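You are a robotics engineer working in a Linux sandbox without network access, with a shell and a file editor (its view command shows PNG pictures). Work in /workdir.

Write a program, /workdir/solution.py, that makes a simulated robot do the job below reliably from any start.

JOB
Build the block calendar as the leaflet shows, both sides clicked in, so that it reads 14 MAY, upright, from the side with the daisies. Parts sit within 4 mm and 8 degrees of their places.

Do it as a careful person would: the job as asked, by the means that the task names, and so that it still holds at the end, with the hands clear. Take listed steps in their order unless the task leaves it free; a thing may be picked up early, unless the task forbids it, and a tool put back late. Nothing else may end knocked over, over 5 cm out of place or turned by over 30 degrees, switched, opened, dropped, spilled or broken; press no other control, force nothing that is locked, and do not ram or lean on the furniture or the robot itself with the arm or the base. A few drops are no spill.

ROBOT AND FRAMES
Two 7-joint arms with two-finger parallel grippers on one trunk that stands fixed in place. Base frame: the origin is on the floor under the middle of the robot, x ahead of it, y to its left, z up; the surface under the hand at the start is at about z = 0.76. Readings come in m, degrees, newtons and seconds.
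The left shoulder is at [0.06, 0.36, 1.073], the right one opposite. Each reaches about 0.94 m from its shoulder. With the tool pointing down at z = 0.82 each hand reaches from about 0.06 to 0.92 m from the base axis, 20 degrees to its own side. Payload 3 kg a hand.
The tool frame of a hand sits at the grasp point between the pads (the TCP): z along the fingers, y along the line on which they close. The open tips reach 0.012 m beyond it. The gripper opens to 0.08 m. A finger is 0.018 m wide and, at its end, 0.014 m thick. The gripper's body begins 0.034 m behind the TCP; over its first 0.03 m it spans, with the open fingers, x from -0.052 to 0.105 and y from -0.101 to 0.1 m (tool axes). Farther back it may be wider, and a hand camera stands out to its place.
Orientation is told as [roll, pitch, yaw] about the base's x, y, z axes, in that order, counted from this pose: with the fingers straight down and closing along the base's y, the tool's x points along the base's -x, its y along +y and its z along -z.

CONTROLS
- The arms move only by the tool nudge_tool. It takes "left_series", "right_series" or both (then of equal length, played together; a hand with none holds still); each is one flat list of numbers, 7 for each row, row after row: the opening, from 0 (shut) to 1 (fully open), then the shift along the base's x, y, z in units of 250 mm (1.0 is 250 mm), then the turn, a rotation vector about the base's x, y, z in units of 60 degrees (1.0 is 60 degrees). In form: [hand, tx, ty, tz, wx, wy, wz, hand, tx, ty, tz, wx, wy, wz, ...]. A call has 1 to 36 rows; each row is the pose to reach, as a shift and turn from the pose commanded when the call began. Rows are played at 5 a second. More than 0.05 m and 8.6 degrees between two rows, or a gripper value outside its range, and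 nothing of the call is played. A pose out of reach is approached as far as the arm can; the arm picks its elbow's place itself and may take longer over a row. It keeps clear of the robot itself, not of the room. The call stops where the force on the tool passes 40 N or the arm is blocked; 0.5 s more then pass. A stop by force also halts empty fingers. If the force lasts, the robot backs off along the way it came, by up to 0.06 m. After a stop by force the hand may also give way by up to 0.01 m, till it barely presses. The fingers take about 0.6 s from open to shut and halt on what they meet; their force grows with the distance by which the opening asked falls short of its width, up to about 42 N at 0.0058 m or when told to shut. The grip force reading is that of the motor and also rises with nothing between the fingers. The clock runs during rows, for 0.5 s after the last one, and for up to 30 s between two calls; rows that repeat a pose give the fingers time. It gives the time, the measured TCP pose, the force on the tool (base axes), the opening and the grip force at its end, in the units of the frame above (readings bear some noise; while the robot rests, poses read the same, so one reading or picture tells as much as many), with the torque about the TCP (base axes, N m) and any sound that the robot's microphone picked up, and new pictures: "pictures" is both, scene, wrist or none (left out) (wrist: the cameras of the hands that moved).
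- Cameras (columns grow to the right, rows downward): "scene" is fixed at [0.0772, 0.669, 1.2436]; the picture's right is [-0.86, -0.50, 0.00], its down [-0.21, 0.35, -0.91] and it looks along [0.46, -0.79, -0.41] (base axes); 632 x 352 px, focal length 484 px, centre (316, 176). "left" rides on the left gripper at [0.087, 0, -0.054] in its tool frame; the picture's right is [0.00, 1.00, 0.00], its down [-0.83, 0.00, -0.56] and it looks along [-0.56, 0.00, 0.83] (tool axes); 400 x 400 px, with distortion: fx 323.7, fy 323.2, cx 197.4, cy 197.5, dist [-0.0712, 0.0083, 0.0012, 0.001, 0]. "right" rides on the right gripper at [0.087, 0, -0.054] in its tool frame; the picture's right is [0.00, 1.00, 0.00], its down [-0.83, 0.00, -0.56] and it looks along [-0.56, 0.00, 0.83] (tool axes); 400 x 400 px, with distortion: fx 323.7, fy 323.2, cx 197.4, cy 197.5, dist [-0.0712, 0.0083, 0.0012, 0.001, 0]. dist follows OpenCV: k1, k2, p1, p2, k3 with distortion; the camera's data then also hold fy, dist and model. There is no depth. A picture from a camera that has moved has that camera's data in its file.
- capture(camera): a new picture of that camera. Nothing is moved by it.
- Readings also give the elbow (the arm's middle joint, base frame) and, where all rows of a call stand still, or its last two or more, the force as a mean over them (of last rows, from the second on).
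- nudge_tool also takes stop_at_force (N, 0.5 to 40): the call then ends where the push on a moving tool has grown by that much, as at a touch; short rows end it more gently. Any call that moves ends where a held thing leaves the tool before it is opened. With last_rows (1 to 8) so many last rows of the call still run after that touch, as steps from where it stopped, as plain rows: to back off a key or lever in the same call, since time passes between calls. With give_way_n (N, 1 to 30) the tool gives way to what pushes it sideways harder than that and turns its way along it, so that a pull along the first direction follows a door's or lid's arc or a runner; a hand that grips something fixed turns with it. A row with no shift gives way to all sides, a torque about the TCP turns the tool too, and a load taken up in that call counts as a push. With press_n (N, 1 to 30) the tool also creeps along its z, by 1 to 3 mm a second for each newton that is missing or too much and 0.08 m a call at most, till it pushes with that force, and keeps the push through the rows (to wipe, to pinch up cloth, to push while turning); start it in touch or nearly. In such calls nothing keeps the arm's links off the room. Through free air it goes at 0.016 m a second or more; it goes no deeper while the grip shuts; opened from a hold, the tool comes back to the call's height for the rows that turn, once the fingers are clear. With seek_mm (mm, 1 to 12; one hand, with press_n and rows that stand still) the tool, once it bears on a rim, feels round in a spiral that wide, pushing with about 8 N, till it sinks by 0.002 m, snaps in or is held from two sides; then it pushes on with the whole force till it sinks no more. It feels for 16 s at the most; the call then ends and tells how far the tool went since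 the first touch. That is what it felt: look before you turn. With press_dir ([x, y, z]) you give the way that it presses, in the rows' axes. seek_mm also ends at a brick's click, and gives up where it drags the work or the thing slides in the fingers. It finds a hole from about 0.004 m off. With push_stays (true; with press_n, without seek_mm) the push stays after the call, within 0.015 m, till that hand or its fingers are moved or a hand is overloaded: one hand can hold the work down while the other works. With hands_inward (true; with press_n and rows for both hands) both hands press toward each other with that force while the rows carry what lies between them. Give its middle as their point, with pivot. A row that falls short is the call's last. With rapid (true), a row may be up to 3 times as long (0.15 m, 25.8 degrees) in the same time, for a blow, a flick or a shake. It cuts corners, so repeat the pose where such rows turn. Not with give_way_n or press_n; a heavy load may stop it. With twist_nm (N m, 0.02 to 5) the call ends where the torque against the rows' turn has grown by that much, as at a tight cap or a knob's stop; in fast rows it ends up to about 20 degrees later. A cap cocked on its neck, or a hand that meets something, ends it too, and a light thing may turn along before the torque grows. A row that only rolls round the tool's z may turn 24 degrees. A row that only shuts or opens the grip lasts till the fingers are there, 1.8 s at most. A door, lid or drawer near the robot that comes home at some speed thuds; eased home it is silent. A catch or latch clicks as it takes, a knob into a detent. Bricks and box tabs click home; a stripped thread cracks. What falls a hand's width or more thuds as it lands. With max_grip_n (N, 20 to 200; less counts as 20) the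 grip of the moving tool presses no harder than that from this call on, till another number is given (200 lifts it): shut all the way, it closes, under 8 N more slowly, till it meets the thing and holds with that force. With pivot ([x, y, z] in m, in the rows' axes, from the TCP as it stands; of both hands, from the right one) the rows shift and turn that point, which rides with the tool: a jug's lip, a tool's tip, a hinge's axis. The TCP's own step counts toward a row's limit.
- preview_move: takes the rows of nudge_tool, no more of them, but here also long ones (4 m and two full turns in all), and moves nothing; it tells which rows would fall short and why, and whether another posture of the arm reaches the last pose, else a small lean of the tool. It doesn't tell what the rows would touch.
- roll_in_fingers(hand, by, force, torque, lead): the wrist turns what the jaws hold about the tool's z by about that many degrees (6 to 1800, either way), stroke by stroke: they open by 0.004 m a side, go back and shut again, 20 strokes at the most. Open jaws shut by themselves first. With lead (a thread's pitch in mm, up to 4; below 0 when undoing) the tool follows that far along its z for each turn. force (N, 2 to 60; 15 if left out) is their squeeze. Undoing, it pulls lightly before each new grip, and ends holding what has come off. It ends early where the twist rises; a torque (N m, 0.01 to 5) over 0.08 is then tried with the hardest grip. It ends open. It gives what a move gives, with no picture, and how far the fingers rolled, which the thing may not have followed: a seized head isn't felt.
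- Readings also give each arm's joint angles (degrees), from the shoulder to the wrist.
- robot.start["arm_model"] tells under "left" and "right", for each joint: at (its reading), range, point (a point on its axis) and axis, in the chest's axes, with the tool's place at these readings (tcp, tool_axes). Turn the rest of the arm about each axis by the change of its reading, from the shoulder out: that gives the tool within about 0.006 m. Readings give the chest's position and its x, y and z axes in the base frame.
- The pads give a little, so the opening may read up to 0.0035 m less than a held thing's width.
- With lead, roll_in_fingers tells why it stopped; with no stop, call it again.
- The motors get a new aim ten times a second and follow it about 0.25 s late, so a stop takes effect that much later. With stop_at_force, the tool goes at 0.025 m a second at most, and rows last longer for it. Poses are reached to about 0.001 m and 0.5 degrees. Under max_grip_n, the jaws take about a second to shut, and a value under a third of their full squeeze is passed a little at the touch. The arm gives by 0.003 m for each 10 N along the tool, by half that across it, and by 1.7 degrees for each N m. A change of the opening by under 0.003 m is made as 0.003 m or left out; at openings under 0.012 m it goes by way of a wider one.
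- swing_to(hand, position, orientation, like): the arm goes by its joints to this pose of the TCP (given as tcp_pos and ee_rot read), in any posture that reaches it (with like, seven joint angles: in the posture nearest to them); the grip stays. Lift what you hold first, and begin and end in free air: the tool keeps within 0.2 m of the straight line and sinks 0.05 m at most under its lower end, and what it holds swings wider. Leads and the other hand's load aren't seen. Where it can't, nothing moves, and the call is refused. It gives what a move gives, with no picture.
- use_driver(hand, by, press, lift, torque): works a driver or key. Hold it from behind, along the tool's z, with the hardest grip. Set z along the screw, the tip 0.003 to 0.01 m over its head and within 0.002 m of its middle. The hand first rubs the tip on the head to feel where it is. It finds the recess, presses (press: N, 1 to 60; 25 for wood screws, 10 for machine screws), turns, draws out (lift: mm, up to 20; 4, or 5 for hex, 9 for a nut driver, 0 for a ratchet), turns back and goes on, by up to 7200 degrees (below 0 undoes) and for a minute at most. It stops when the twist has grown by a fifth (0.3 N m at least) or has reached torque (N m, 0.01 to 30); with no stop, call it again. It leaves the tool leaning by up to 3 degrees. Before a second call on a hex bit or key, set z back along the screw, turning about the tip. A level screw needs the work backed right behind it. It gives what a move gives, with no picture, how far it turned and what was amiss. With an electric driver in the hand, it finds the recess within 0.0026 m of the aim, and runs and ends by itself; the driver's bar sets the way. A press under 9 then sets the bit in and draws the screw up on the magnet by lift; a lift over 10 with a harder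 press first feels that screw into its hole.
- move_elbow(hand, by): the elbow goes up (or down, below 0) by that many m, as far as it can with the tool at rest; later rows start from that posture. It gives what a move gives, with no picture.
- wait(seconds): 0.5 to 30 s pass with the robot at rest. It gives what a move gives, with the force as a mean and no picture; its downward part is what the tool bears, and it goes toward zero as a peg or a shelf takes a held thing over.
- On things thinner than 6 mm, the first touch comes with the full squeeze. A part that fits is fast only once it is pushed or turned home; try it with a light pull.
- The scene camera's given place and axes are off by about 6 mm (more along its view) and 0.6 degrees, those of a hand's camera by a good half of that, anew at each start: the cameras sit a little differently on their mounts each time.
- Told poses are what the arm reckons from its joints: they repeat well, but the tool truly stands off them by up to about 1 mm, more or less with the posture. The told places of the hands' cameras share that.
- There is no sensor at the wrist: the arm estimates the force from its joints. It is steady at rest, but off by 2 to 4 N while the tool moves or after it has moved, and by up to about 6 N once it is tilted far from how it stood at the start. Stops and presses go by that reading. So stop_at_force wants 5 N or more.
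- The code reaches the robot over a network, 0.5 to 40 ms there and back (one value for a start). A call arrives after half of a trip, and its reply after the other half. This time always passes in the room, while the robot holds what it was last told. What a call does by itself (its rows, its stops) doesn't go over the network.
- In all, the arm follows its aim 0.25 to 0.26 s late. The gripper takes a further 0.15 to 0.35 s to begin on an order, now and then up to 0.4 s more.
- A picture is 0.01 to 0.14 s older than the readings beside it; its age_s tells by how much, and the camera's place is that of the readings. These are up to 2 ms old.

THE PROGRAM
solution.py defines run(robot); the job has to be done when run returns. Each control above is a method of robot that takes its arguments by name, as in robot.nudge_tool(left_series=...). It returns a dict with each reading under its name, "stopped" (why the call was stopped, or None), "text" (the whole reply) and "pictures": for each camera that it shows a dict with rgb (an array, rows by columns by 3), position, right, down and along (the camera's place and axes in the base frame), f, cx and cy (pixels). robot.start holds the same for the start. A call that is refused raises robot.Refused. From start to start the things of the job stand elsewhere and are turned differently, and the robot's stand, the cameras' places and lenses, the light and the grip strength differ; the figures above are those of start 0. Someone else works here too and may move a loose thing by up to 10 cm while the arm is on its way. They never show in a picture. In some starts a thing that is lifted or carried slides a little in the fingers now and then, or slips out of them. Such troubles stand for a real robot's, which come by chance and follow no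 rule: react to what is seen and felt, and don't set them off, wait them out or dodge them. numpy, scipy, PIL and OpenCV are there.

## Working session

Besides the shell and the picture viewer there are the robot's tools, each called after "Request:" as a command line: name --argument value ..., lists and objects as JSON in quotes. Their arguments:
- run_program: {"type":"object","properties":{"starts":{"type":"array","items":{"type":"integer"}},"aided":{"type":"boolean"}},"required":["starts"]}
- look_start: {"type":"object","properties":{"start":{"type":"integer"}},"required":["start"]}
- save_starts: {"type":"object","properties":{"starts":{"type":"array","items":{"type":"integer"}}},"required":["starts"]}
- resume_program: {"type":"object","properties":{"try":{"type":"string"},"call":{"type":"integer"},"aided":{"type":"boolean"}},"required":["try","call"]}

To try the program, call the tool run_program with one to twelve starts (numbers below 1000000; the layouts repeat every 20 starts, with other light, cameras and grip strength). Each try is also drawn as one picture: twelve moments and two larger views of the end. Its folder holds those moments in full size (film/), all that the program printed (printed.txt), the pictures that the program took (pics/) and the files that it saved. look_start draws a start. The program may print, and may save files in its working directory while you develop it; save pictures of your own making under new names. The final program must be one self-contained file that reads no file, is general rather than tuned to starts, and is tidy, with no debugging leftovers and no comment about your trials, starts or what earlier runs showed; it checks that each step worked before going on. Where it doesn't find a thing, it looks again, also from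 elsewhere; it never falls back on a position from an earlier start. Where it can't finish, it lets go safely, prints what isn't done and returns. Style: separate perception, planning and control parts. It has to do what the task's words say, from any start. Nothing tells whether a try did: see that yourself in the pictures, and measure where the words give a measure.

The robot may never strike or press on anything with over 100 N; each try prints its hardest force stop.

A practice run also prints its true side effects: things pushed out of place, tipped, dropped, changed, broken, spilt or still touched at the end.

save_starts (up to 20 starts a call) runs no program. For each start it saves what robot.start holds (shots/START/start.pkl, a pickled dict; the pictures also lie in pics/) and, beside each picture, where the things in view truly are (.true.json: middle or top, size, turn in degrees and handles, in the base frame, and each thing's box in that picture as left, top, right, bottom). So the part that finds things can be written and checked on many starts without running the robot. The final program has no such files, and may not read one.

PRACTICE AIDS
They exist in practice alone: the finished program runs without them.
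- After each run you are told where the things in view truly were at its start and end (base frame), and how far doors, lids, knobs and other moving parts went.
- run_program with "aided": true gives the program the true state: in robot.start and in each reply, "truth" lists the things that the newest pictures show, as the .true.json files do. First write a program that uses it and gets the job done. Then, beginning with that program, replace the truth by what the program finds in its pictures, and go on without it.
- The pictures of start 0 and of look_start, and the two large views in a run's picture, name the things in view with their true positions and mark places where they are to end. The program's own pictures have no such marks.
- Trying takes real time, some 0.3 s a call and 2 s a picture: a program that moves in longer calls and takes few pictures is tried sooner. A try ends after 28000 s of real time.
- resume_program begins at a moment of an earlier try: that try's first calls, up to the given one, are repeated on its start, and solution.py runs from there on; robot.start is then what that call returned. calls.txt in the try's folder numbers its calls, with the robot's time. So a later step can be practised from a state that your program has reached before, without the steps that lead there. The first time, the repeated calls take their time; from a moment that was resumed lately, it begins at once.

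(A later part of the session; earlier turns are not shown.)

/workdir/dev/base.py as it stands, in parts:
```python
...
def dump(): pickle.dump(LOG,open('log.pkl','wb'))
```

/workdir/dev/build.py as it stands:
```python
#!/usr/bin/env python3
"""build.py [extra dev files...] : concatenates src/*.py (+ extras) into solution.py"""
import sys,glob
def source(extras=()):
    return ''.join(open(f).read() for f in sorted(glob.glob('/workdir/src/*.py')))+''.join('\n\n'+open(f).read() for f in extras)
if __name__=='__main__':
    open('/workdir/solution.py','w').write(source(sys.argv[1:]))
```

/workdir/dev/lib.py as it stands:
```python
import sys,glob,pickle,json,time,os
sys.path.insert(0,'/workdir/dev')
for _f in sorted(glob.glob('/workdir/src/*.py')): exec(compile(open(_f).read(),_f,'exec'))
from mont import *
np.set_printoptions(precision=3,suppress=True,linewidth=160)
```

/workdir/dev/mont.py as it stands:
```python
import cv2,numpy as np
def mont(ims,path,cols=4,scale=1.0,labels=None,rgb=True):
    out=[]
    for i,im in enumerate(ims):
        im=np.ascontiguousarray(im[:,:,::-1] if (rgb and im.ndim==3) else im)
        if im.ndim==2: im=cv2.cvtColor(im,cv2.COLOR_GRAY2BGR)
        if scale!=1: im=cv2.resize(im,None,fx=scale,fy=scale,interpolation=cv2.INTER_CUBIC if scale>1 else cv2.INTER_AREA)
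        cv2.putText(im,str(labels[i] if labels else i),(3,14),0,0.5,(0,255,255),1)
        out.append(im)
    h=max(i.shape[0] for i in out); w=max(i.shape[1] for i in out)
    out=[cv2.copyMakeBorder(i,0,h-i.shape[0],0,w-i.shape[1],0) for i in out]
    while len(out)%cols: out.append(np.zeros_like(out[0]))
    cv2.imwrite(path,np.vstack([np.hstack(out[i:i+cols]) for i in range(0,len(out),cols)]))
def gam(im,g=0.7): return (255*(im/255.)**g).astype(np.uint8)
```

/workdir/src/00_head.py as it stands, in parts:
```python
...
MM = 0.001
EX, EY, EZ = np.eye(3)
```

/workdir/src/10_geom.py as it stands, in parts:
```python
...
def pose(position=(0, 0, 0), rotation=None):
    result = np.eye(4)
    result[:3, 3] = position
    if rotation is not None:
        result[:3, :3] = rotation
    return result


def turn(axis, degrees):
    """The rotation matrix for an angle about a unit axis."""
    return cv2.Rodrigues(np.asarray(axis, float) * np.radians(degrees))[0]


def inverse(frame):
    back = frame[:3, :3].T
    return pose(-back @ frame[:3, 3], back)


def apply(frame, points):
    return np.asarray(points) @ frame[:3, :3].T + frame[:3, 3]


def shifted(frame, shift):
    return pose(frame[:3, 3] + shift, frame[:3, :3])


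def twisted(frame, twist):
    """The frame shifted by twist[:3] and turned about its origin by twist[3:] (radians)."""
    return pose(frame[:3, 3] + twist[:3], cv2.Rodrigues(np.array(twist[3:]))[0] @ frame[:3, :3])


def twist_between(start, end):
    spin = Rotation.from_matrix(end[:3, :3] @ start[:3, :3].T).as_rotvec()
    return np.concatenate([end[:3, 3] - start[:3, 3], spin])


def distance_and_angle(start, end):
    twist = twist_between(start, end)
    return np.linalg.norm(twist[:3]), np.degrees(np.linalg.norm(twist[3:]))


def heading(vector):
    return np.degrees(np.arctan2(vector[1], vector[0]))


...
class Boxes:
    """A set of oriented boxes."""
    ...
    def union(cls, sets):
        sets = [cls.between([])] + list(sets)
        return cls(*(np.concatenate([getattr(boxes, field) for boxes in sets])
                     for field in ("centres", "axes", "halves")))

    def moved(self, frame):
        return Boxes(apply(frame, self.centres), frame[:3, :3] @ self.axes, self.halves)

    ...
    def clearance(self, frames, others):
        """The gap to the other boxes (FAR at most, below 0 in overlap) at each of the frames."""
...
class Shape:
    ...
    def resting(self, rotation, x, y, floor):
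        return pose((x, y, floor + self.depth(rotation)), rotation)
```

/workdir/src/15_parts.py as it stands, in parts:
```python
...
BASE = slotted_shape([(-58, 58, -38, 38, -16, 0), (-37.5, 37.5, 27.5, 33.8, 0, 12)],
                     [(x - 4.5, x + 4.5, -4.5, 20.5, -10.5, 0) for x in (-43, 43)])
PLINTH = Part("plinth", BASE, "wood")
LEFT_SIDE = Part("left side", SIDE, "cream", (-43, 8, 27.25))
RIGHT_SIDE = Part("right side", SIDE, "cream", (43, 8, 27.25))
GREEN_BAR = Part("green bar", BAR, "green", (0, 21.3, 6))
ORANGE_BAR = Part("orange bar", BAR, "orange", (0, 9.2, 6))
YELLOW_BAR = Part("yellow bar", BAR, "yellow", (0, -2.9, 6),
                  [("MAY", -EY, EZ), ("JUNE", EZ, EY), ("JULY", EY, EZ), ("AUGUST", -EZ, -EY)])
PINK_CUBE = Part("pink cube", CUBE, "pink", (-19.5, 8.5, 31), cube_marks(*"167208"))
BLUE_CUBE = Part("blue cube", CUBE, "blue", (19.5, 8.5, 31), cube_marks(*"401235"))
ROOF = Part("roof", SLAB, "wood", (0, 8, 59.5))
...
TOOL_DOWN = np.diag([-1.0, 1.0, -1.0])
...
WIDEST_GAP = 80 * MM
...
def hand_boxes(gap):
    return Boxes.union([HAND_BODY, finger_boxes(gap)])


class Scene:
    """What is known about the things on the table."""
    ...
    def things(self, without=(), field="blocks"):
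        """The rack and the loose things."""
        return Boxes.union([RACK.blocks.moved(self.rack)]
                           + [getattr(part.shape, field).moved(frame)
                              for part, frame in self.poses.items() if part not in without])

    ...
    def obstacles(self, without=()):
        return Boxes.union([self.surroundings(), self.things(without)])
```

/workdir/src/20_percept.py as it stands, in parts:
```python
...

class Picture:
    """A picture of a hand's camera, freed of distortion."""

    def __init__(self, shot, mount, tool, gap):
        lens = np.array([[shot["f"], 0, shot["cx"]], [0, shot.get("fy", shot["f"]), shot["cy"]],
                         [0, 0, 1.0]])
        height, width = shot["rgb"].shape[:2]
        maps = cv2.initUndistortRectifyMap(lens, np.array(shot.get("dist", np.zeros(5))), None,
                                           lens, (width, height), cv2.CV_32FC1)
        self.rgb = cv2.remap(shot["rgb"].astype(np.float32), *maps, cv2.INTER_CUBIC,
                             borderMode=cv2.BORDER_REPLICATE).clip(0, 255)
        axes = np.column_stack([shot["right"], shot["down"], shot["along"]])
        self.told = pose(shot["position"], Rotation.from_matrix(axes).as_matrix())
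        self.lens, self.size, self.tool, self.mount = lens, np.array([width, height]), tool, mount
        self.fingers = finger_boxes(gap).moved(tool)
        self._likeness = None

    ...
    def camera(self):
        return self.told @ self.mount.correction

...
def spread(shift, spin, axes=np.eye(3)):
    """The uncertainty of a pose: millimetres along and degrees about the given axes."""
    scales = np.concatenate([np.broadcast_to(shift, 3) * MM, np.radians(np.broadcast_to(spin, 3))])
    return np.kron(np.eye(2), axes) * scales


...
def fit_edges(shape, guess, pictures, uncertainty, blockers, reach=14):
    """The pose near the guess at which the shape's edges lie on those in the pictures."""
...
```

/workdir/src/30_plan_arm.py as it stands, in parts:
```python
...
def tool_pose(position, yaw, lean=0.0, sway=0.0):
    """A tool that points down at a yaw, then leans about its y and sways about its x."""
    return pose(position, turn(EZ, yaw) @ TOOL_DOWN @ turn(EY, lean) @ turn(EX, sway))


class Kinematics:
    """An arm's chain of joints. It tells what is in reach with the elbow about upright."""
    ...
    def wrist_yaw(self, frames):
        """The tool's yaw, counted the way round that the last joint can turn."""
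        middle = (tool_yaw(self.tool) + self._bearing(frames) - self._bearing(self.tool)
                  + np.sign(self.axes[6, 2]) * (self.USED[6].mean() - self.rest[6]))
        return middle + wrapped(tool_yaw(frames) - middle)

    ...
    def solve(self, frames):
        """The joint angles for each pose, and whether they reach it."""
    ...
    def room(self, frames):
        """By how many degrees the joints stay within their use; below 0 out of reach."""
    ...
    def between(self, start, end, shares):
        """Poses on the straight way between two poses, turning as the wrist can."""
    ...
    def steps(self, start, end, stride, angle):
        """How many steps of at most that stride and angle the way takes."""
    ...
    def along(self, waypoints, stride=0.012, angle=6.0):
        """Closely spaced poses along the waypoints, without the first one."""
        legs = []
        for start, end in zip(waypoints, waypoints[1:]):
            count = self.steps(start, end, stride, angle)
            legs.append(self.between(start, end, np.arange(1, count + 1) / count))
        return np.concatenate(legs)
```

```bash
cd /workdir; cat > src/22_mount.py <<'EOF'


class Mount:
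    """How a hand's camera truly sits: a correction to the place that it is told to have."""

    def __init__(self):
        self.correction = np.eye(4)
        self.slack = 6 * MM

    def calibrate(self, pictures, scene):
        """Makes pictures of the plinth from different sides agree. Returns its pose, or None."""
        plinth, blockers = scene.poses[PLINTH], scene.things(without=[PLINTH])
        prior = np.linalg.inv(np.diag(np.concatenate([
            np.diag(spread(5, 0.6)), np.diag(spread((20, 20, 1), (0.15, 0.15, 10)))]))) ** 2
        level = BASE.resting(turn(EZ, heading(plinth[:, 0])), *plinth[:2, 3], scene.floor)
        for doubt, reach in ((spread(5, (1, 1, 2)), 24), (spread(1.5, 1), 8), (spread(1, 1), 6)):
            fits = [(picture, fit_edges(BASE, plinth, [picture], doubt, blockers, reach))
                    for picture in pictures]
            terms = [self._equations(picture, fit, plinth) for picture, fit in fits
                     if fit.support > 0.5]
            if len(terms) < 4:
                break
            slopes, misfits = (np.array(field) for field in zip(*terms))
            drift = np.concatenate([twist_between(np.eye(4), self.correction),
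                                    twist_between(level, plinth)])
            weights = np.ones(len(terms))
            for _ in range(5):
                change = np.linalg.solve(
                    np.einsum("n,nij,nik->jk", weights, slopes, slopes) + prior,
                    np.einsum("n,nij,ni->j", weights, slopes, misfits) - prior @ drift)
                left_over = np.linalg.norm(misfits - slopes @ change, axis=1)
                weights = 1 / (1 + (left_over / 4) ** 2)
            self.correction = self.correction @ twisted(np.eye(4), change[:6])
            plinth = twisted(plinth, change[6:])
        else:
            if (left_over < 5).sum() >= max(4, len(pictures) - 2):
                self.slack = 1.5 * MM
                return plinth
        self.correction = np.eye(4)
        return None

    @staticmethod
    def _equations(picture, fit, plinth):
        """How one sighting depends on the mount's and the plinth's errors, in its own sigmas."""
        axes, eye = picture.camera[:3, :3], picture.camera[:3, 3]
        lever = np.cross(axes.T, plinth[:3, 3] - eye).T
        effect = np.block([[axes, lever], [np.zeros((3, 3)), axes]])
        scatter = np.linalg.inv(fit.information + np.eye(6)) + spread(0.25, 0.1) ** 2
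        weight = np.linalg.inv(np.linalg.cholesky(scatter))
        return weight @ np.hstack([-effect, np.eye(6)]), weight @ twist_between(plinth, fit.pose)
EOF
cat > src/32_plan_route.py <<'EOF'


def plan_route(kinematics, start, goal, body, obstacles, margin=15 * MM):
    """Waypoints that take the body (boxes in the tool's frame) clear of everything, or None."""
    ends = np.array([start, goal])
    tight = np.minimum(body.clearance(ends, obstacles), margin) - 1.5 * MM
    leeway = min(0.0, kinematics.room(ends).min()) - 4
    for height, retreat in route_options(ends[:, 2, 3].max()):
        bends = [] if height is None else [
            shifted(end, (-retreat, 0, height - end[2, 3])) for end in ends]
        waypoints = [start] + [bend for bend, end in zip(bends, ends)
                               if distance_and_angle(bend, end)[0] > 2 * MM] + [goal]
        frames = kinematics.along(waypoints)
        away = np.linalg.norm(frames[:, None, :3, 3] - ends[:, :3, 3], axis=2)
        wanted = np.minimum((tight + 0.15 * away).min(1), margin)
        if (kinematics.room(frames).min() > leeway
                and (body.clearance(frames, obstacles) >= wanted).all()):
            return waypoints
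    return None


def route_options(height):
    """Straight on first; then ever higher, also drawn back toward the robot."""
    yield None, 0.0
    for rise in (0.0, 0.025, 0.05, 0.08, 0.12, 0.17, 0.23):
        for retreat in (0.0, 0.04, 0.1):
            if retreat < rise + 0.01:
                yield height + rise, retreat


def viewpoints(hand, target, distances, obstacles, leans=(-15, 0, 15, 30), sways=(0,)):
    """All tool poses in reach and clear from which the hand's camera looks at the point."""
    frames = []
    for yaw, lean, sway, distance in itertools.product(range(0, 360, 15), leans, sways, distances):
        frame = tool_pose((0, 0, 0), yaw, lean, sway)
        aimed_at = apply(frame @ hand.camera_on_tool, (0, -0.1 * distance, distance))
        frames.append(shifted(frame, target - aimed_at))
    frames = np.array(frames)
    frames = frames[hand.kinematics.room(frames) > 4]
    return frames[hand.body().clearance(frames, obstacles) > 22 * MM]


def effort(hand, frames):
    """About how many seconds the hand takes to each of the poses."""
    yaws = hand.kinematics.wrist_yaw(frames) - hand.kinematics.wrist_yaw(hand.aim)
    return (np.linalg.norm(frames[:, :3, 3] - hand.aim[:3, 3], axis=1) / 0.15
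            + np.abs(np.degrees(yaws)) / 35)


def calibration_views(hand, target, obstacles, count=7):
    """Views of the point that differ as much as they can, in the order of the wrist's turn."""
    frames = viewpoints(hand, target, (0.16, 0.2), obstacles, (-15, 0, 25), (-20, 0, 20))
    if len(frames) < count:
        return []
    rotations = frames[:, :3, :3].reshape(-1, 9)
    chosen = [int(np.argmin(effort(hand, frames)))]
    while len(chosen) < count:
        apart = np.linalg.norm(rotations[:, None] - rotations[chosen], axis=2).min(1)
        chosen.append(int(np.argmax(apart)))
    views = frames[chosen][np.argsort(hand.kinematics.wrist_yaw(frames[chosen]))]
    return views if np.diff(effort(hand, views[[0, -1]])) > 0 else views[::-1]
EOF
cat > src/40_control.py <<'EOF'


# ======================================================================================
# Control
# ======================================================================================

class Setback(Exception):
    """A step didn't go as planned; looking and planning again may help."""


class Hand:
    """One arm with its gripper and its camera."""

    ROW_SHIFT, ROW_TURN, ROWS, CALL_TURN = 0.25, 60.0, 36, 150.0

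    def __init__(self, robot, name):
        start = robot.start
        self.robot, self.name = robot, name
        chest = pose(start["chest position"], np.array(start["chest axes"]).T)
        self.kinematics = Kinematics(start["arm_model"][name], chest)
        self.mount = Mount()
        self.load = None
        self._note(start)
        self.opening = self.gap
        self.aim, self._readings = self.tool, 1
        self.camera_on_tool = inverse(self.tool) @ camera_pose(start["pictures"][name])

    def _note(self, reply):
        angles = Rotation.from_euler("xyz", reply[self.name + "_ee_rot"], degrees=True)
        self.tool = pose(reply[self.name + "_tcp_pos"], angles.as_matrix() @ TOOL_DOWN)
        self.gap = reply[self.name + "_finger_gap"]
        self.reply = reply

    def body(self):
        """The hand and what it carries, as boxes in the tool's frame."""
        carried = [self.load.part.shape.blocks.moved(self.load.pose)] if self.load else []
        return Boxes.union([hand_boxes(self.gap)] + carried)

    def picture(self, shot):
        tool = camera_pose(shot) @ inverse(self.camera_on_tool)
        return Picture(shot, self.mount, tool, self.gap)

    def look(self):
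        return self.picture(self.robot.capture(camera=self.name)["pictures"][self.name])

    def _call(self, frames, **options):
        """One call of rows. Rows count from the pose last asked for, so that is kept as aim."""
        rows = []
        for frame in frames:
            twist = twist_between(self.aim, frame)
            rows += [self.opening / WIDEST_GAP, *twist[:3] / self.ROW_SHIFT,
                     *np.degrees(twist[3:]) / self.ROW_TURN]
        options[self.name + "_series"] = [round(float(value), 6) for value in rows]
        self._note(self.robot.nudge_tool(**options))
        distance, angle = distance_and_angle(frames[-1], self.tool)
        if self.reply["stopped"] or "press_n" in options or distance > 4 * MM or angle > 3:
            self.aim, self._readings = self.tool, 1
            return False
        self._readings += 1
        share = max(1 / self._readings, 0.08)
        self.aim = twisted(frames[-1], share * twist_between(frames[-1], self.tool))
        return True

    def _play(self, frames, **options):
        """Runs the tool through the poses. Tells whether it got to the last one."""
        frames = list(frames)
        while frames:
            count = 1
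            while (count < min(len(frames), self.ROWS)
                   and distance_and_angle(self.aim, frames[count])[1] < self.CALL_TURN):
                count += 1
            if not self._call(frames[:count], **options):
                return False
            frames = frames[count:]
        return True

    def _eased(self, start, end, stride, angle):
        """The rows of one leg, short ones at its two ends."""
        count = self.kinematics.steps(start, end, stride, angle)
        lengths = np.concatenate([[0.35], np.ones(count - 1), [0.5, 0.15]])
        return list(self.kinematics.between(start, end, np.cumsum(lengths) / lengths.sum()))

    def travel(self, waypoints):
        """Goes along waypoints in free air, more gently with a load."""
        stride, angle = (0.022, 6.5) if self.load else (0.04, 8.0)
        frames = []
        for start, end in zip([self.aim] + waypoints[1:], waypoints[1:]):
            frames += self._eased(start, end, stride, angle)
        if not self._play(frames + frames[-1:]):
            raise Setback(f"the {self.name} hand didn't get where it was going")

    def glide(self, goal, stride=0.008):
        """Goes straight to a pose nearby. Tells whether it got there."""
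        return self._play(self._eased(self.aim, goal, stride, 3.0))

    def feel(self, *goals, force=7.0):
        """Goes slowly through the poses, until it touches something. Tells whether it did."""
        frames = self.kinematics.along([self.aim, *goals], 0.005, 1.5)
        return not self._play(frames, stop_at_force=force)

    def set_gap(self, gap):
        self.opening = float(np.clip(gap, 0, WIDEST_GAP))
        self._call([self.aim])
        self._call([self.aim] * 2)

    def press(self, force, seek=0):
        """Pushes down where it is, feeling round if seek (mm) is given. Tells of a click."""
        options = {"seek_mm": seek} if seek else {}
        self._call([self.aim] * (3 if seek else 8), press_n=force, press_dir=[0, 0, -1], **options)
        return any(sound in str(self.reply.get("heard")) for sound in ("snap", "click"))
EOF
python3 - <<'EOF'
p='/workdir/src/20_percept.py'; s=open(p).read()
s=s.replace('''class Picture:
    """A picture of a hand's''','''def camera_pose(shot):
    """The place that a picture's camera is told to have: x right, y down, z along its view."""
    axes = np.column_stack([shot["right"], shot["down"], shot["along"]])
    return pose(shot["position"], Rotation.from_matrix(axes).as_matrix())


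class Picture:
    """A picture of a hand's''')
s=s.replace('''        axes = np.column_stack([shot["right"], shot["down"], shot["along"]])
        self.told = pose(shot["position"], Rotation.from_matrix(axes).as_matrix())
''','''        self.told = camera_pose(shot)
''')
open(p,'w').write(s)
EOF
cat > dev/logrobot.py <<'EOF'
import pickle as _pickle, time as _time
class LogRobot:
    """dev only: records every call so that a try can be replayed offline"""
    def __init__(s,robot):
        s.r=robot; s.start=robot.start; s.Refused=robot.Refused; s.f=open('log.pkl','wb'); s.n=0; s.truth=robot.start.get('truth'); s.t=0
        _pickle.dump(s.strip(robot.start),s.f)
    def strip(s,rep):
        rep=dict(rep)
        rep['pictures']={k:{a:b for a,b in v.items() if a!='rgb'} for k,v in (rep.get('pictures') or {}).items()}
        return rep
    def note(s,**k): _pickle.dump(('note',s.n,k,None),s.f); s.f.flush()
    def __getattr__(s,name):
        def call(**k):
            s.n+=1
            try: rep=getattr(s.r,name)(**k)
            except s.Refused as e:
                print('REFUSED',s.n,name,e); _pickle.dump((name,s.n,k,str(e)),s.f); raise
            s.truth=rep.get('truth',s.truth); s.t=rep.get('t',s.t)
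            _pickle.dump((name,s.n,k,s.strip(rep)),s.f); s.f.flush()
            return rep
        return call
NAMES={'green month bar':GREEN_BAR,'orange month bar':ORANGE_BAR,'yellow month bar':YELLOW_BAR,'pink date cube':PINK_CUBE,'blue date cube':BLUE_CUBE,'calendar roof':ROOF,'calendar plinth':PLINTH}
def true_scene(truth):
    b=[t for t in truth if t['name']=='teal work board'][0]
    sc=Scene(pose((*b['centre'][:2],.766),turn(EZ,b['yaw'])))
    sides=sorted([t for t in truth if t['name']=='calendar side'],key=lambda t:t['centre'][1])
    for p,t in zip((RIGHT_SIDE,LEFT_SIDE),sides): sc.poses[p]=pose(np.array(t['centre'])-[0,0,.0013],turn(EZ,t['yaw']))
    for t in truth:
        if t['name'] in NAMES:
            p=NAMES[t['name']]; sc.poses[p]=pose(np.array(t['centre'])+[0,0,.002*(p is PLINTH)],turn(EZ,t['yaw']))
    return sc
EOF
cat >> dev/lib.py <<'EOF'
exec(open('/workdir/dev/logrobot.py').read())
def load_log(run):
    f=open(run+'/log.pkl','rb'); start=pickle.load(f); calls=[]
    try:
        while True: calls.append(pickle.load(f))
    except (EOFError,pickle.UnpicklingError): pass
    def fill(rep,n):
        for k,v in rep['pictures'].items(): v['rgb']=cv2.imread('%s/pics/%03d_%s.png'%(run,n,k))[:,:,::-1].copy()
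    fill(start,0)
    for name,n,k,rep in calls:
        if isinstance(rep,dict): fill(rep,n)
    return start,calls
def all_truth(n):
    d={}
    for f in glob.glob('/workdir/shots/%d/pics/*.true.json'%n):
        for t in json.load(open(f))['things']: d[(t['name'],tuple(t['centre']))]=t
    return list(d.values())
EOF
cat > /tmp/t.py <<'EOF'
exec(open('/workdir/dev/lib.py').read())
class R: pass
tall={}
for n in range(20):
    r=R(); r.start=pickle.load(open('shots/%d/start.pkl'%n,'rb'))
    H=[Hand(r,h) for h in('left','right')]
    print(n,H[0].tool[:3,3],H[1].tool[:3,3],r.start['left_ee_rot'],r.start['right_ee_rot'],H[0].camera_on_tool[:3,3],r.start['chest position'],len(true_scene(all_truth(n)).poses))
    b=true_scene(all_truth(n)).board
    for t in all_truth(n):
        if t['foot_top_z'][1]>.86: tall.setdefault(t['name'],[]).append((*apply(inverse(b),t['centre'])[:2],*t['size'][:2],t['foot_top_z'][1]))
for k,v in tall.items(): print(k,len(v),np.min(v,0),np.max(v,0))
for p in [(.42,.52,1.0),(.42,.52,1.05),(.38,.58,1.05),(.45,.45,1.05)]: print(p,H[0].kinematics.room(tool_pose(p,0)))
EOF
python3 /tmp/t.py
```

```text
0 [0.512 0.184 1.108] [ 0.528 -0.155  1.037] [0.0, 0.1, 0.0] [0.0, 0.0, 0.0] [ 0.086 -0.001 -0.053] [0.0001, 0.0, 1.0731] 9
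1 [0.608 0.268 1.044] [ 0.567 -0.295  1.096] [0.1, 0.1, 0.0] [0.0, 0.0, 0.0] [ 0.084 -0.001 -0.051] [0.0001, 0.0001, 1.0731] 9Traceback (most recent call last):
  File "/tmp/t.py", line 10, in <module>
    if t['foot_top_z'][1]>.86: tall.setdefault(t['name'],[]).append((*apply(inverse(b),t['centre'])[:2],*t['size'][:2],t['foot_top_z'][1]))
       ~^^^^^^^^^^^^^^
KeyError: 'foot_top_z'
```

```bash
cd /workdir; sed -i "s/if t\['foot_top_z'\]\[1\]>.86/if t.get('foot_top_z',[0,0])[1]>.86/" /tmp/t.py; python3 /tmp/t.py
```

```text
0 [0.512 0.184 1.108] [ 0.528 -0.155  1.037] [0.0, 0.1, 0.0] [0.0, 0.0, 0.0] [ 0.086 -0.001 -0.053] [0.0001, 0.0, 1.0731] 9
1 [0.608 0.268 1.044] [ 0.567 -0.295  1.096] [0.1, 0.1, 0.0] [0.0, 0.0, 0.0] [ 0.084 -0.001 -0.051] [0.0001, 0.0001, 1.0731] 9
2 [0.643 0.236 1.108] [ 0.487 -0.255  1.008] [0.0, 0.1, 0.0] [0.0, 0.0, 0.0] [ 0.087 -0.001 -0.054] [0.0001, 0.0001, 1.0729] 9
3 [0.441 0.269 1.009] [ 0.572 -0.107  1.01 ] [0.0, 0.0, 0.0] [0.0, 0.0, 0.0] [ 0.087 -0.001 -0.053] [0.0001, -0.0001, 1.073] 9
4 [0.541 0.15  1.061] [ 0.622 -0.284  1.013] [0.1, 0.1, 0.0] [0.0, 0.0, 0.0] [ 0.087 -0.    -0.053] [0.0001, -0.0001, 1.0731] 9
5 [0.487 0.245 1.113] [ 0.512 -0.159  1.061] [0.0, 0.0, 0.0] [0.0, 0.0, 0.0] [ 0.086  0.    -0.053] [0.0002, -0.0001, 1.0729] 9
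6 [0.485 0.206 1.068] [ 0.49  -0.251  1.074] [0.0, 0.1, 0.0] [0.0, 0.0, 0.0] [ 0.086 -0.    -0.053] [0.0002, -0.0001, 1.073] 9
7 [0.572 0.238 1.086] [ 0.631 -0.196  1.027] [0.0, 0.0, 0.0] [0.0, 0.0, -0.1] [ 0.087  0.001 -0.053] [-0.0, 0.0, 1.073] 9
8 [0.555 0.185 1.023] [ 0.451 -0.275  1.069] [0.0, 0.0, 0.0] [-0.1, 0.0, 0.0] [ 0.087  0.001 -0.053] [0.0001, -0.0, 1.0729] 9
9 [0.554 0.192 1.043] [ 0.553 -0.269  1.01 ] [0.0, 0.1, 0.0] [0.0, 0.1, 0.0] [ 0.086 -0.    -0.053] [-0.0001, -0.0, 1.0728] 9
10 [0.534 0.106 1.087] [ 0.444 -0.354  1.086] [0.0, 0.0, 0.1] [-0.2, 0.0, 0.1] [ 0.086  0.    -0.053] [0.0001, -0.0002, 1.073] 9Traceback (most recent call last):
  File "/tmp/t.py", line 7, in <module>
    print(n,H[0].tool[:3,3],H[1].tool[:3,3],r.start['left_ee_rot'],r.start['right_ee_rot'],H[0].camera_on_tool[:3,3],r.start['chest position'],len(true_scene(all_truth(n)).poses))
                                                                                                                                                   ~~~~~~~~~~^^^^^^^^^^^^^^
  File "<string>", line 24, in true_scene
IndexError: list index out of range
```

```bash
cd /workdir; python3 - <<'EOF'
p='dev/logrobot.py'; s=open(p).read()
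s=s.replace("""    b=[t for t in truth if t['name']=='teal work board'][0]
""","""    b=([t for t in truth if t['name']=='teal work board']+[dict(centre=np.array(t['centre'])-[.032,0,0],yaw=-90) for t in truth if t['name']=='calendar plinth'])[0]
""")
open(p,'w').write(s)
EOF
python3 /tmp/t.py | tail -32
cat > dev/t_collect.py <<'EOF'
def run(robot):
    robot=LogRobot(robot); H=[Hand(robot,h) for h in('left','right')]; seen={}
    def look(h,tag):
        h.look(); robot.note(tag=tag,hand=h.name,gap=h.gap)
        for t in robot.truth: seen[t['name'],round(t['centre'][1],3) if 'side' in t['name'] else 0]=t
    for h,s in zip(H,(1,-1)):
        h.travel([h.aim,tool_pose((.52,.2*s,1.13),0,20)]); look(h,'survey')
    sc=true_scene(list(seen.values()))
    def go(h,g):
        o=H[1-H.index(h)]
        w=plan_route(h.kinematics,h.aim,g,h.body(),Boxes.union([sc.obstacles(),o.body().moved(o.aim)]))
        if w is None: print('no route'); return False
        try: h.travel(w); return True
        except Setback as e: print(e,h.reply['stopped'],distance_and_angle(g,h.tool),h.reply[h.name+'_joint angles'])
    park=[tool_pose((.42,.52*s,1.05),0) for s in(1,-1)]
    go(H[1],park[1])
    for i,h in enumerate(H):
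        for v in calibration_views(h,sc.poses[PLINTH][:3,3],sc.obstacles()):
            if go(h,v): look(h,'calib'); print(h.name,np.round(np.degrees(h.kinematics.solve(v[None])[0][0])),h.reply[h.name+'_joint angles'],np.round(twist_between(v,h.tool)*1000,1))
        for p,f in sc.poses.items():
            if p in(PLINTH,LEFT_SIDE) or (f[1,3]>0)!=(i==0): continue
            V=viewpoints(h,f[:3,3],(.17,),sc.obstacles())
            if not len(V): print('no view',p.name); continue
            if go(h,V[np.argmin(effort(h,V))]): look(h,p.name)
        go(h,park[i])
    print(robot.t)
EOF
python3 dev/build.py dev/logrobot.py dev/t_collect.py
```

```text
0 [0.512 0.184 1.108] [ 0.528 -0.155  1.037] [0.0, 0.1, 0.0] [0.0, 0.0, 0.0] [ 0.086 -0.001 -0.053] [0.0001, 0.0, 1.0731] 9
1 [0.608 0.268 1.044] [ 0.567 -0.295  1.096] [0.1, 0.1, 0.0] [0.0, 0.0, 0.0] [ 0.084 -0.001 -0.051] [0.0001, 0.0001, 1.0731] 9
2 [0.643 0.236 1.108] [ 0.487 -0.255  1.008] [0.0, 0.1, 0.0] [0.0, 0.0, 0.0] [ 0.087 -0.001 -0.054] [0.0001, 0.0001, 1.0729] 9
3 [0.441 0.269 1.009] [ 0.572 -0.107  1.01 ] [0.0, 0.0, 0.0] [0.0, 0.0, 0.0] [ 0.087 -0.001 -0.053] [0.0001, -0.0001, 1.073] 9
4 [0.541 0.15  1.061] [ 0.622 -0.284  1.013] [0.1, 0.1, 0.0] [0.0, 0.0, 0.0] [ 0.087 -0.    -0.053] [0.0001, -0.0001, 1.0731] 9
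5 [0.487 0.245 1.113] [ 0.512 -0.159  1.061] [0.0, 0.0, 0.0] [0.0, 0.0, 0.0] [ 0.086  0.    -0.053] [0.0002, -0.0001, 1.0729] 9
6 [0.485 0.206 1.068] [ 0.49  -0.251  1.074] [0.0, 0.1, 0.0] [0.0, 0.0, 0.0] [ 0.086 -0.    -0.053] [0.0002, -0.0001, 1.073] 9
7 [0.572 0.238 1.086] [ 0.631 -0.196  1.027] [0.0, 0.0, 0.0] [0.0, 0.0, -0.1] [ 0.087  0.001 -0.053] [-0.0, 0.0, 1.073] 9
8 [0.555 0.185 1.023] [ 0.451 -0.275  1.069] [0.0, 0.0, 0.0] [-0.1, 0.0, 0.0] [ 0.087  0.001 -0.053] [0.0001, -0.0, 1.0729] 9
9 [0.554 0.192 1.043] [ 0.553 -0.269  1.01 ] [0.0, 0.1, 0.0] [0.0, 0.1, 0.0] [ 0.086 -0.    -0.053] [-0.0001, -0.0, 1.0728] 9
10 [0.534 0.106 1.087] [ 0.444 -0.354  1.086] [0.0, 0.0, 0.1] [-0.2, 0.0, 0.1] [ 0.086  0.    -0.053] [0.0001, -0.0002, 1.073] 9
Traceback (most recent call last):
  File "/tmp/t.py", line 7, in <module>
    print(n,H[0].tool[:3,3],H[1].tool[:3,3],r.start['left_ee_rot'],r.start['right_ee_rot'],H[0].camera_on_tool[:3,3],r.start['chest position'],len(true_scene(all_truth(n)).poses))
                                                                                                                                                   ~~~~~~~~~~^^^^^^^^^^^^^^
  File "<string>", line 24, in true_scene
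IndexError: list index out of range
```

```bash
cd /workdir; cat > /tmp/t.py <<'EOF'
exec(open('/workdir/dev/lib.py').read())
print([t['name'] for t in all_truth(11)])
class R: pass
tall={}
for n in range(40):
    try: b=true_scene(all_truth(n)).board
    except IndexError: continue
    for t in all_truth(n):
        if t.get('foot_top_z',[0,0])[1]>.86: tall.setdefault(t['name'],[]).append((*apply(inverse(b),t['centre'])[:2],*t['size'][:2],t['foot_top_z'][1]))
for k,v in tall.items(): print(k,len(v),np.min(v,0),np.max(v,0))
r=R(); r.start=pickle.load(open('shots/0/start.pkl','rb')); H=Hand(r,'left')
for p in [(.42,.52,1.0),(.42,.52,1.05),(.38,.58,1.05),(.45,.45,1.05),(.52,.2,1.13)]: print(p,H.kinematics.room(tool_pose(p,0)),H.kinematics.room(tool_pose(p,0,20)),tool_pose(p,0,20)[:3,2])
EOF
python3 /tmp/t.py
```

```text
['green month bar', 'orange month bar', 'yellow month bar', 'pink date cube', 'blue date cube', 'calendar roof', 'calendar side', 'calendar side', 'calendar leaflet', 'long marker cap', 'white pencil', 'lilac crystal pen', 'black twin marker', 'beaded pen', 'flower sticky note pad', 'biscuit clip lever']
calendar leaflet 22 [0.001 0.231 0.42  0.193 1.026] [0.001 0.231 0.42  0.193 1.026]
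box lid 23 [0.37  0.225 0.139 0.139 0.883] [0.37  0.225 0.139 0.139 0.883]
(0.42, 0.52, 1.0) [14.613] [28.091] [-0.342  0.    -0.94 ]
(0.42, 0.52, 1.05) [18.869] [32.226] [-0.342  0.    -0.94 ]
(0.38, 0.58, 1.05) [17.975] [30.062] [-0.342  0.    -0.94 ]
(0.45, 0.45, 1.05) [19.879] [34.154] [-0.342  0.    -0.94 ]
(0.52, 0.2, 1.13) [43.038] [59.03] [-0.342  0.    -0.94 ]
```

Request:
run_program --starts '[0,8,11,12]' --aided true

```text
start 0: the program ran to its end; ended at 88 s after 51 calls; force stops 0; side effects: none; picture: runs/011_start0/film.png
truly, at the start (base frame, m): green month bar middle [0.471, -0.348, 0.772], turned -19.0 degrees; orange month bar middle [0.647, -0.184, 0.772], turned -85.0 degrees; yellow month bar middle [0.639, 0.007, 0.772], turned -84.0 degrees; pink date cube middle [0.485, 0.022, 0.785], turned 163.0 degrees; blue date cube middle [0.589, 0.283, 0.783], turned 50.0 degrees; calendar roof middle [0.462, -0.202, 0.771], turned 108.0 degrees; calendar side middle [0.615, 0.183, 0.809], turned -90.0 degrees; calendar side middle [0.615, 0.137, 0.809], turned -90.0 degrees; calendar plinth middle [0.577, -0.04, 0.78], turned -90.0 degrees; teal work board middle [0.545, -0.04, 0.77], turned -90.0 degrees; calendar leaflet middle [0.776, -0.041, 0.893], turned -90.0 degrees; box lid middle [0.77, -0.41, 0.857], turned -90.0 degrees; blue card offcut middle [0.81, -0.27, 0.76], turned -28.0 degrees; gift box middle [0.77, -0.41, 0.808], turned -90.0 degrees; long marker cap middle [0.771, 0.282, 0.775], turned 83.0 degrees
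truly, at the end (base frame, m): green month bar middle [0.471, -0.348, 0.772], turned -19.0 degrees; orange month bar middle [0.647, -0.184, 0.772], turned -85.0 degrees; yellow month bar middle [0.639, 0.007, 0.772], turned -84.0 degrees; pink date cube middle [0.485, 0.022, 0.785], turned 163.0 degrees; blue date cube middle [0.589, 0.283, 0.783], turned 50.0 degrees; calendar roof middle [0.462, -0.202, 0.771], turned 108.0 degrees; calendar side middle [0.615, 0.183, 0.809], turned -90.0 degrees; calendar side middle [0.615, 0.137, 0.809], turned -90.0 degrees; box lid middle [0.77, -0.41, 0.857], turned -90.0 degrees; gift box middle [0.77, -0.41, 0.808], turned -90.0 degrees
truly, parts that move: top right drawer cabinet drawer slides from 0 (shut) to 315 (open) mm: 0 at the start, 0 to 0 on the way, 0 at the end; lemon print bag clip lever turns from 0 (shut) to 20 (open) degrees: -0 at the start, -0 to -0 on the way, -0 at the end; correction tape supply reel turns from 0 (shut) to 360 (open) degrees: -0 at the start, -0 to -0 on the way, -0 at the end; second right drawer cabinet drawer slides from 0 (shut) to 315 (open) mm: 0 at the start, 0 to 0 on the way, 0 at the end
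left [ 16.  29.  17. 118.  33.  25.  91.] [24.0, 27.8, 9.1, 117.6, 40.0, 27.0, 86.8] [ 0.1  0.1 -0.1 -1.7  0.  -0. ]
left [ 48.  51.  -4.  65. -11.  84.  96.] [48.2, 51.3, -4.6, 65.1, -10.6, 84.3, 95.4] [ 0.2  0.1 -0.  -0.   0.   1.7]
left [ 22.  23.  11. 119.  25.  30.  11.] [9.8, 23.9, 23.9, 119.8, 15.8, 28.5, 17.9] [-0.6 -0.   0.4  1.7  0.   1.7]
left [ 58.  29. -17. 117. -31.  23.  29.] [42.4, 28.0, -1.1, 115.7, -44.2, 27.1, 37.2] [ 0.2 -0.1 -0.1  2.4  0.  -1.3]
left [ 49.  50.  -5.  74. -14.  75. -39.] [35.0, 50.7, 15.1, 73.0, -29.2, 78.6, -31.9] [ 0.1  0.5 -0.6  0.  -3.2  3.8]
left [  22.   27.   13.  117.   25.   27. -168.] [-18.1, 43.2, 52.2, 116.8, -31.2, 28.4, -130.5] [ 0.2  0.   0.1  0.   1.7 -3.5]
left [  51.   43.   -6.   86.  -17.   68. -174.] [15.9, 51.4, 41.2, 82.8, -50.6, 80.9, -157.5] [ 0.2 -0.4  0.3  1.2 -1.2  1.3]
right [-11.  29.  44. 139.  34. -12.  84.] [23.6, 22.3, 12.8, 127.9, 96.6, 2.9, 32.7] [ 0.3 -0.   0.2 -3.5 -1.6  1. ]
right [ 44.  40.  -5.  86. -13.  74.  94.] [55.0, 40.9, -18.8, 86.3, -4.1, 73.4, 88.3] [-0.1 -0.2  0.3  0.   0.  -3.5]
right [ 16.  17.  11. 126.  29.  31.   2.] [20.0, 17.2, 6.8, 126.1, 31.4, 31.7, 0.2] [-0.7  0.1  0.2  0.   1.7 -0. ]
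right [ 42.  51.  -4.  72. -13.  85.   8.] [40.7, 51.2, -2.3, 71.5, -14.3, 85.0, 9.2] [ 0.1  0.  -0.  -0.  -0.  -1.7]
right [ 49.  22. -15. 129. -25.  14. -31.] [31.8, 21.5, 1.0, 127.9, -39.4, 17.4, -20.8] [ 0.4 -0.1 -0.1  0.   1.7 -1.7]
right [  11.   24.   16.  124.   36.   30. -153.] [-33.9, 42.7, 57.8, 124.8, -24.4, 26.7, -111.3] [-0.3 -0.8 -0.3 -2.3 -0.7 -4.8]
right [  43.   33.   -6.  101.  -15.   59. -133.] [2.4, 42.8, 43.2, 98.7, -45.8, 70.8, -114.6] [ 0.3 -0.3 -0.3  1.7 -0.  -5.2]
88.4

start 8: the program crashed; ended at 6 s after 5 calls; force stops 0; side effects: none; picture: runs/011_start8/film.png
truly, at the start (base frame, m): green month bar middle [0.652, -0.359, 0.772], turned 111.0 degrees; orange month bar middle [0.788, -0.332, 0.772], turned 110.0 degrees; yellow month bar middle [0.724, -0.333, 0.772], turned -56.0 degrees; pink date cube middle [0.801, -0.221, 0.785], turned 139.0 degrees; blue date cube middle [0.742, 0.212, 0.785], turned 90.0 degrees; calendar roof middle [0.672, -0.105, 0.771], turned 97.0 degrees; calendar side middle [0.815, 0.133, 0.809], turned -90.0 degrees; calendar side middle [0.815, 0.087, 0.809], turned -90.0 degrees; teal work board middle [0.745, -0.09, 0.77], turned -90.0 degrees; calendar plinth middle [0.777, -0.09, 0.78], turned -90.0 degrees
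truly, at the end (base frame, m): green month bar middle [0.652, -0.359, 0.772], turned 111.0 degrees; orange month bar middle [0.788, -0.332, 0.772], turned 110.0 degrees; yellow month bar middle [0.724, -0.333, 0.772], turned -56.0 degrees; pink date cube middle [0.801, -0.221, 0.785], turned 139.0 degrees; blue date cube middle [0.742, 0.212, 0.785], turned 90.0 degrees; calendar roof middle [0.672, -0.105, 0.771], turned 97.0 degrees; calendar side middle [0.815, 0.133, 0.809], turned -90.0 degrees; calendar side middle [0.815, 0.087, 0.809], turned -90.0 degrees
Traceback (most recent call last):
  File "solution.py", line 1014, in run
    for v in calibration_views(h,sc.poses[PLINTH][:3,3],sc.obstacles()):
                                 ~~~~~~~~^^^^^^^^
KeyError: <<run_path>.Part object at 0x7fcbe54e9160>

start 11: the program crashed; ended at 0 s after 1 calls; force stops 0; side effects: none; picture: runs/011_start11/film.png
truly, at the start (base frame, m): green month bar middle [0.489, -0.289, 0.772], turned 38.0 degrees; orange month bar middle [0.595, -0.246, 0.772], turned -105.0 degrees; yellow month bar middle [0.555, -0.178, 0.772], turned -168.0 degrees; pink date cube middle [0.544, 0.237, 0.785], turned 60.0 degrees; blue date cube middle [0.466, 0.07, 0.785], turned 126.0 degrees; calendar roof middle [0.47, -0.09, 0.771], turned -90.0 degrees; calendar side middle [0.615, 0.183, 0.809], turned -90.0 degrees; calendar side middle [0.615, 0.137, 0.809], turned -90.0 degrees; calendar leaflet middle [0.776, -0.041, 0.893], turned -90.0 degrees; long marker cap middle [0.771, 0.282, 0.775], turned 83.0 degrees; white pencil middle [0.825, 0.287, 0.774], turned 83.0 degrees; lilac crystal pen middle [0.805, 0.298, 0.774], turned 85.0 degrees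; black twin marker middle [0.836, 0.274, 0.775], turned 83.0 degrees; beaded pen middle [0.855, 0.258, 0.775], turned 85.0 degrees; flower sticky note pad middle [0.884, 0.212, 0.772], turned -90.0 degrees; biscuit clip lever middle [0.904, 0.211, 0.786], turned to -0.0 degrees (shut 0.0, open 16.0)
truly, at the end (base frame, m): green month bar middle [0.489, -0.289, 0.772], turned 38.0 degrees; orange month bar middle [0.595, -0.246, 0.772], turned -105.0 degrees; yellow month bar middle [0.555, -0.178, 0.772], turned -168.0 degrees; pink date cube middle [0.544, 0.237, 0.785], turned 60.0 degrees; blue date cube middle [0.466, 0.07, 0.785], turned 126.0 degrees; calendar roof middle [0.47, -0.09, 0.771], turned -90.0 degrees; calendar side middle [0.615, 0.183, 0.809], turned -90.0 degrees; calendar side middle [0.615, 0.137, 0.809], turned -90.0 degrees; calendar leaflet middle [0.776, -0.041, 0.893], turned -90.0 degrees; long marker cap middle [0.771, 0.282, 0.775], turned 83.0 degrees; white pencil middle [0.825, 0.287, 0.774], turned 83.0 degrees; lilac crystal pen middle [0.805, 0.298, 0.774], turned 85.0 degrees; black twin marker middle [0.836, 0.274, 0.775], turned 83.0 degrees; beaded pen middle [0.855, 0.258, 0.775], turned 85.0 degrees; flower sticky note pad middle [0.884, 0.212, 0.772], turned -90.0 degrees; biscuit clip lever middle [0.904, 0.211, 0.786], turned to -0.0 degrees (shut 0.0, open 16.0)
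truly, parts that move: biscuit clip lever turns from 0 (shut) to 16 (open) degrees: -0 at the start, -0 to -0 on the way, -0 at the end
REFUSED 1 nudge_tool 1.00125 is not a number from 0 to 1
Traceback (most recent call last):
  File "solution.py", line 1003, in run
    h.travel([h.aim,tool_pose((.52,.2*s,1.13),0,20)]); look(h,'survey')
    ~~~~~~~~^^^^^^^^^^^^^^^^^^^^^^^^^^^^^^^^^^^^^^^^^
  File "solution.py", line 940, in travel
    if not self._play(frames + frames[-1:]):
           ~~~~~~~~~~^^^^^^^^^^^^^^^^^^^^^^
  File "solution.py", line 923, in _play
    if not self._call(frames[:count], **options):
           ~~~~~~~~~~^^^^^^^^^^^^^^^^^^^^^^^^^^^
  File "solution.py", line 905, in _call
    self._note(self.robot.nudge_tool(**options))
               ~~~~~~~~~~~~~~~~~~~~~^^^^^^^^^^^
  File "solution.py", line 978, in call
    try: rep=getattr(s.r,name)(**k)
             ~~~~~~~~~~~~~~~~~^^^^^
Refused: 1.00125 is not a number from 0 to 1

start 12: the program ran to its end; ended at 91 s after 51 calls; force stops 0; side effects: none; picture: runs/011_start12/film.png
truly, at the start (base frame, m): green month bar middle [0.795, -0.183, 0.766], turned -88.0 degrees; orange month bar middle [0.56, 0.129, 0.772], turned 113.0 degrees; yellow month bar middle [0.668, -0.03, 0.772], turned -42.0 degrees; pink date cube middle [0.608, 0.367, 0.785], turned -92.0 degrees; blue date cube middle [0.703, 0.205, 0.785], turned -111.0 degrees; calendar roof middle [0.579, -0.19, 0.771], turned 98.0 degrees; calendar side middle [0.715, 0.333, 0.809], turned -90.0 degrees; calendar side middle [0.715, 0.287, 0.809], turned -90.0 degrees; teal work board middle [0.645, 0.11, 0.77], turned -90.0 degrees; calendar plinth middle [0.677, 0.11, 0.78], turned -90.0 degrees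; box lid middle [0.87, -0.26, 0.857], turned -90.0 degrees
truly, at the end (base frame, m): green month bar middle [0.795, -0.183, 0.766], turned -88.0 degrees; orange month bar middle [0.56, 0.129, 0.772], turned 113.0 degrees; yellow month bar middle [0.668, -0.03, 0.772], turned -42.0 degrees; pink date cube middle [0.608, 0.367, 0.785], turned -92.0 degrees; blue date cube middle [0.703, 0.205, 0.785], turned -111.0 degrees; calendar roof middle [0.579, -0.19, 0.771], turned 98.0 degrees; calendar side middle [0.715, 0.333, 0.809], turned -90.0 degrees; calendar side middle [0.715, 0.287, 0.809], turned -90.0 degrees
truly, parts that move: top right drawer cabinet drawer slides from 0 (shut) to 315 (open) mm: 0 at the start, 0 to 0 on the way, 0 at the end; embosser lever turns from -22 (shut) to 2 (open) degrees: -22 at the start, -22 to -22 on the way, -22 at the end; lemon print bag clip lever turns from 0 (shut) to 20 (open) degrees: -0 at the start, -0 to -0 on the way, -0 at the end; second right drawer cabinet drawer slides from 0 (shut) to 315 (open) mm: 0 at the start, 0 to 0 on the way, 0 at the end
left [  1.  33.  14. 108.  28.  37.  81.] [9.9, 32.7, 5.0, 107.5, 35.3, 39.4, 76.4] [ 0.1 -0.3 -0.6  1.7  3.2 -1.5]
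left [ 0. 41. 13. 94. 28. 55. 26.] [-0.1, 41.5, 13.3, 93.6, 27.9, 54.6, 26.7] [-0.3 -0.4 -0.1  1.9  3.1  0.3]
left [ 29.  22.  -5. 120. -10.  24.  33.] [24.9, 22.3, -1.3, 120.1, -13.5, 24.4, 35.4] [ 0.5  0.1 -0.2  1.7 -1.7 -1.3]
left [ 33.  64.  -5.  49. -15.  92.  -2.] [30.2, 63.7, 1.2, 49.0, -20.4, 92.3, 0.1] [-0.4  0.1  0.2 -5.   0.9  0.5]
left [ 23.  35.  -0.  99.   0.  46. -67.] [5.4, 36.9, 20.0, 98.6, -16.5, 47.7, -56.9] [ 0.3  0.  -0.1  5.2  1.8  3.5]
left [  41.   28.  -19.  126.  -21.    6. -133.] [4.3, 28.1, 16.5, 120.6, -64.1, 17.0, -103.0] [ 0.4  0.2 -0.2  4.7 -5.2  2.2]
left [  37.   40.   -9.   92.  -21.   60. -185.] [6.0, 44.6, 30.9, 89.3, -47.5, 70.1, -171.8] [-0.3 -0.3  0.2 -2.4  2.4  0.9]
right [ 21.  46.  13.  88.  21.  36. 103.] [27.0, 45.0, 5.9, 87.8, 29.0, 37.5, 99.1] [-0.3  0.4 -0.2  3.5 -1.6 -2.5]
right [ 45.  55.  -5.  64. -12.  60.  93.] [46.8, 55.3, -8.8, 64.2, -8.9, 60.3, 91.4] [ 0.1  0.2  0.4  0.   0.  -3.5]
right [25. 41.  9. 88. 17. 42. 20.] [16.3, 42.6, 19.9, 88.4, 5.7, 40.7, 26.0] [ 0.4  0.1 -0.2 -1.7 -1.7  1.7]
right [ 39.  41.  -1.  99.  -1.  15. -48.] [20.8, 43.0, 17.6, 97.3, -34.2, 18.9, -25.5] [-0.4  0.4 -0.3 -3.5 -1.7 -3.9]
right [ 51.  58.  -9.  63. -20.  62. -79.] [35.1, 59.0, 18.4, 61.5, -44.3, 68.4, -70.0] [-0.2 -0.4  0.2  2.5  2.5 -3.5]
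right [  38.   54.   -0.   65.   -0.   61. -142.] [16.5, 60.1, 35.8, 63.9, -33.8, 65.5, -128.2] [-0.1  0.2 -0.6  3.5 -1.8 -3.5]
right [  48.   69.   -7.   39.  -17.   82. -194.] [35.0, 72.8, 30.3, 36.2, -51.5, 88.1, -186.6] [-0.2 -0.2 -0.1 -0.   0.   0. ]
91.3
```

```bash
cd /workdir; sed -i 's/        self.opening = self.gap$/        self.opening = min(self.gap, WIDEST_GAP)/' src/40_control.py
python3 - <<'EOF'
p='dev/logrobot.py'; s=open(p).read()
s=s.replace("""for t in truth if t['name']=='calendar plinth'])[0]
""","""for t in truth if t['name']=='calendar plinth']+[dict(centre=np.array(t['centre'])-[.07,.177,0],yaw=-90) for t in sorted(truth,key=lambda t:t['centre'][1]) if t['name']=='calendar side'])[0]
""")
s=s.replace("""    sides=sorted(""","""    sc.poses[PLINTH]=pose(sc.board[:3,3]+[.032,0,.016],turn(EZ,-90))
    sides=sorted(""")
open(p,'w').write(s)
p='dev/t_collect.py'; s=open(p).read()
s=s.replace("""; print(h.name,np.round(np.degrees(h.kinematics.solve(v[None])[0][0])),h.reply[h.name+'_joint angles'],np.round(twist_between(v,h.tool)*1000,1))""","")
s=s.replace("""    for h,s in zip(H,(1,-1)):
""","""    for t in robot.truth: seen[t['name'],round(t['centre'][1],3) if 'side' in t['name'] else 0]=t
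    for h,s in zip(H,(1,-1)):
""")
open(p,'w').write(s)
EOF
python3 dev/build.py dev/logrobot.py dev/t_collect.py
```

```text
(no output)
```

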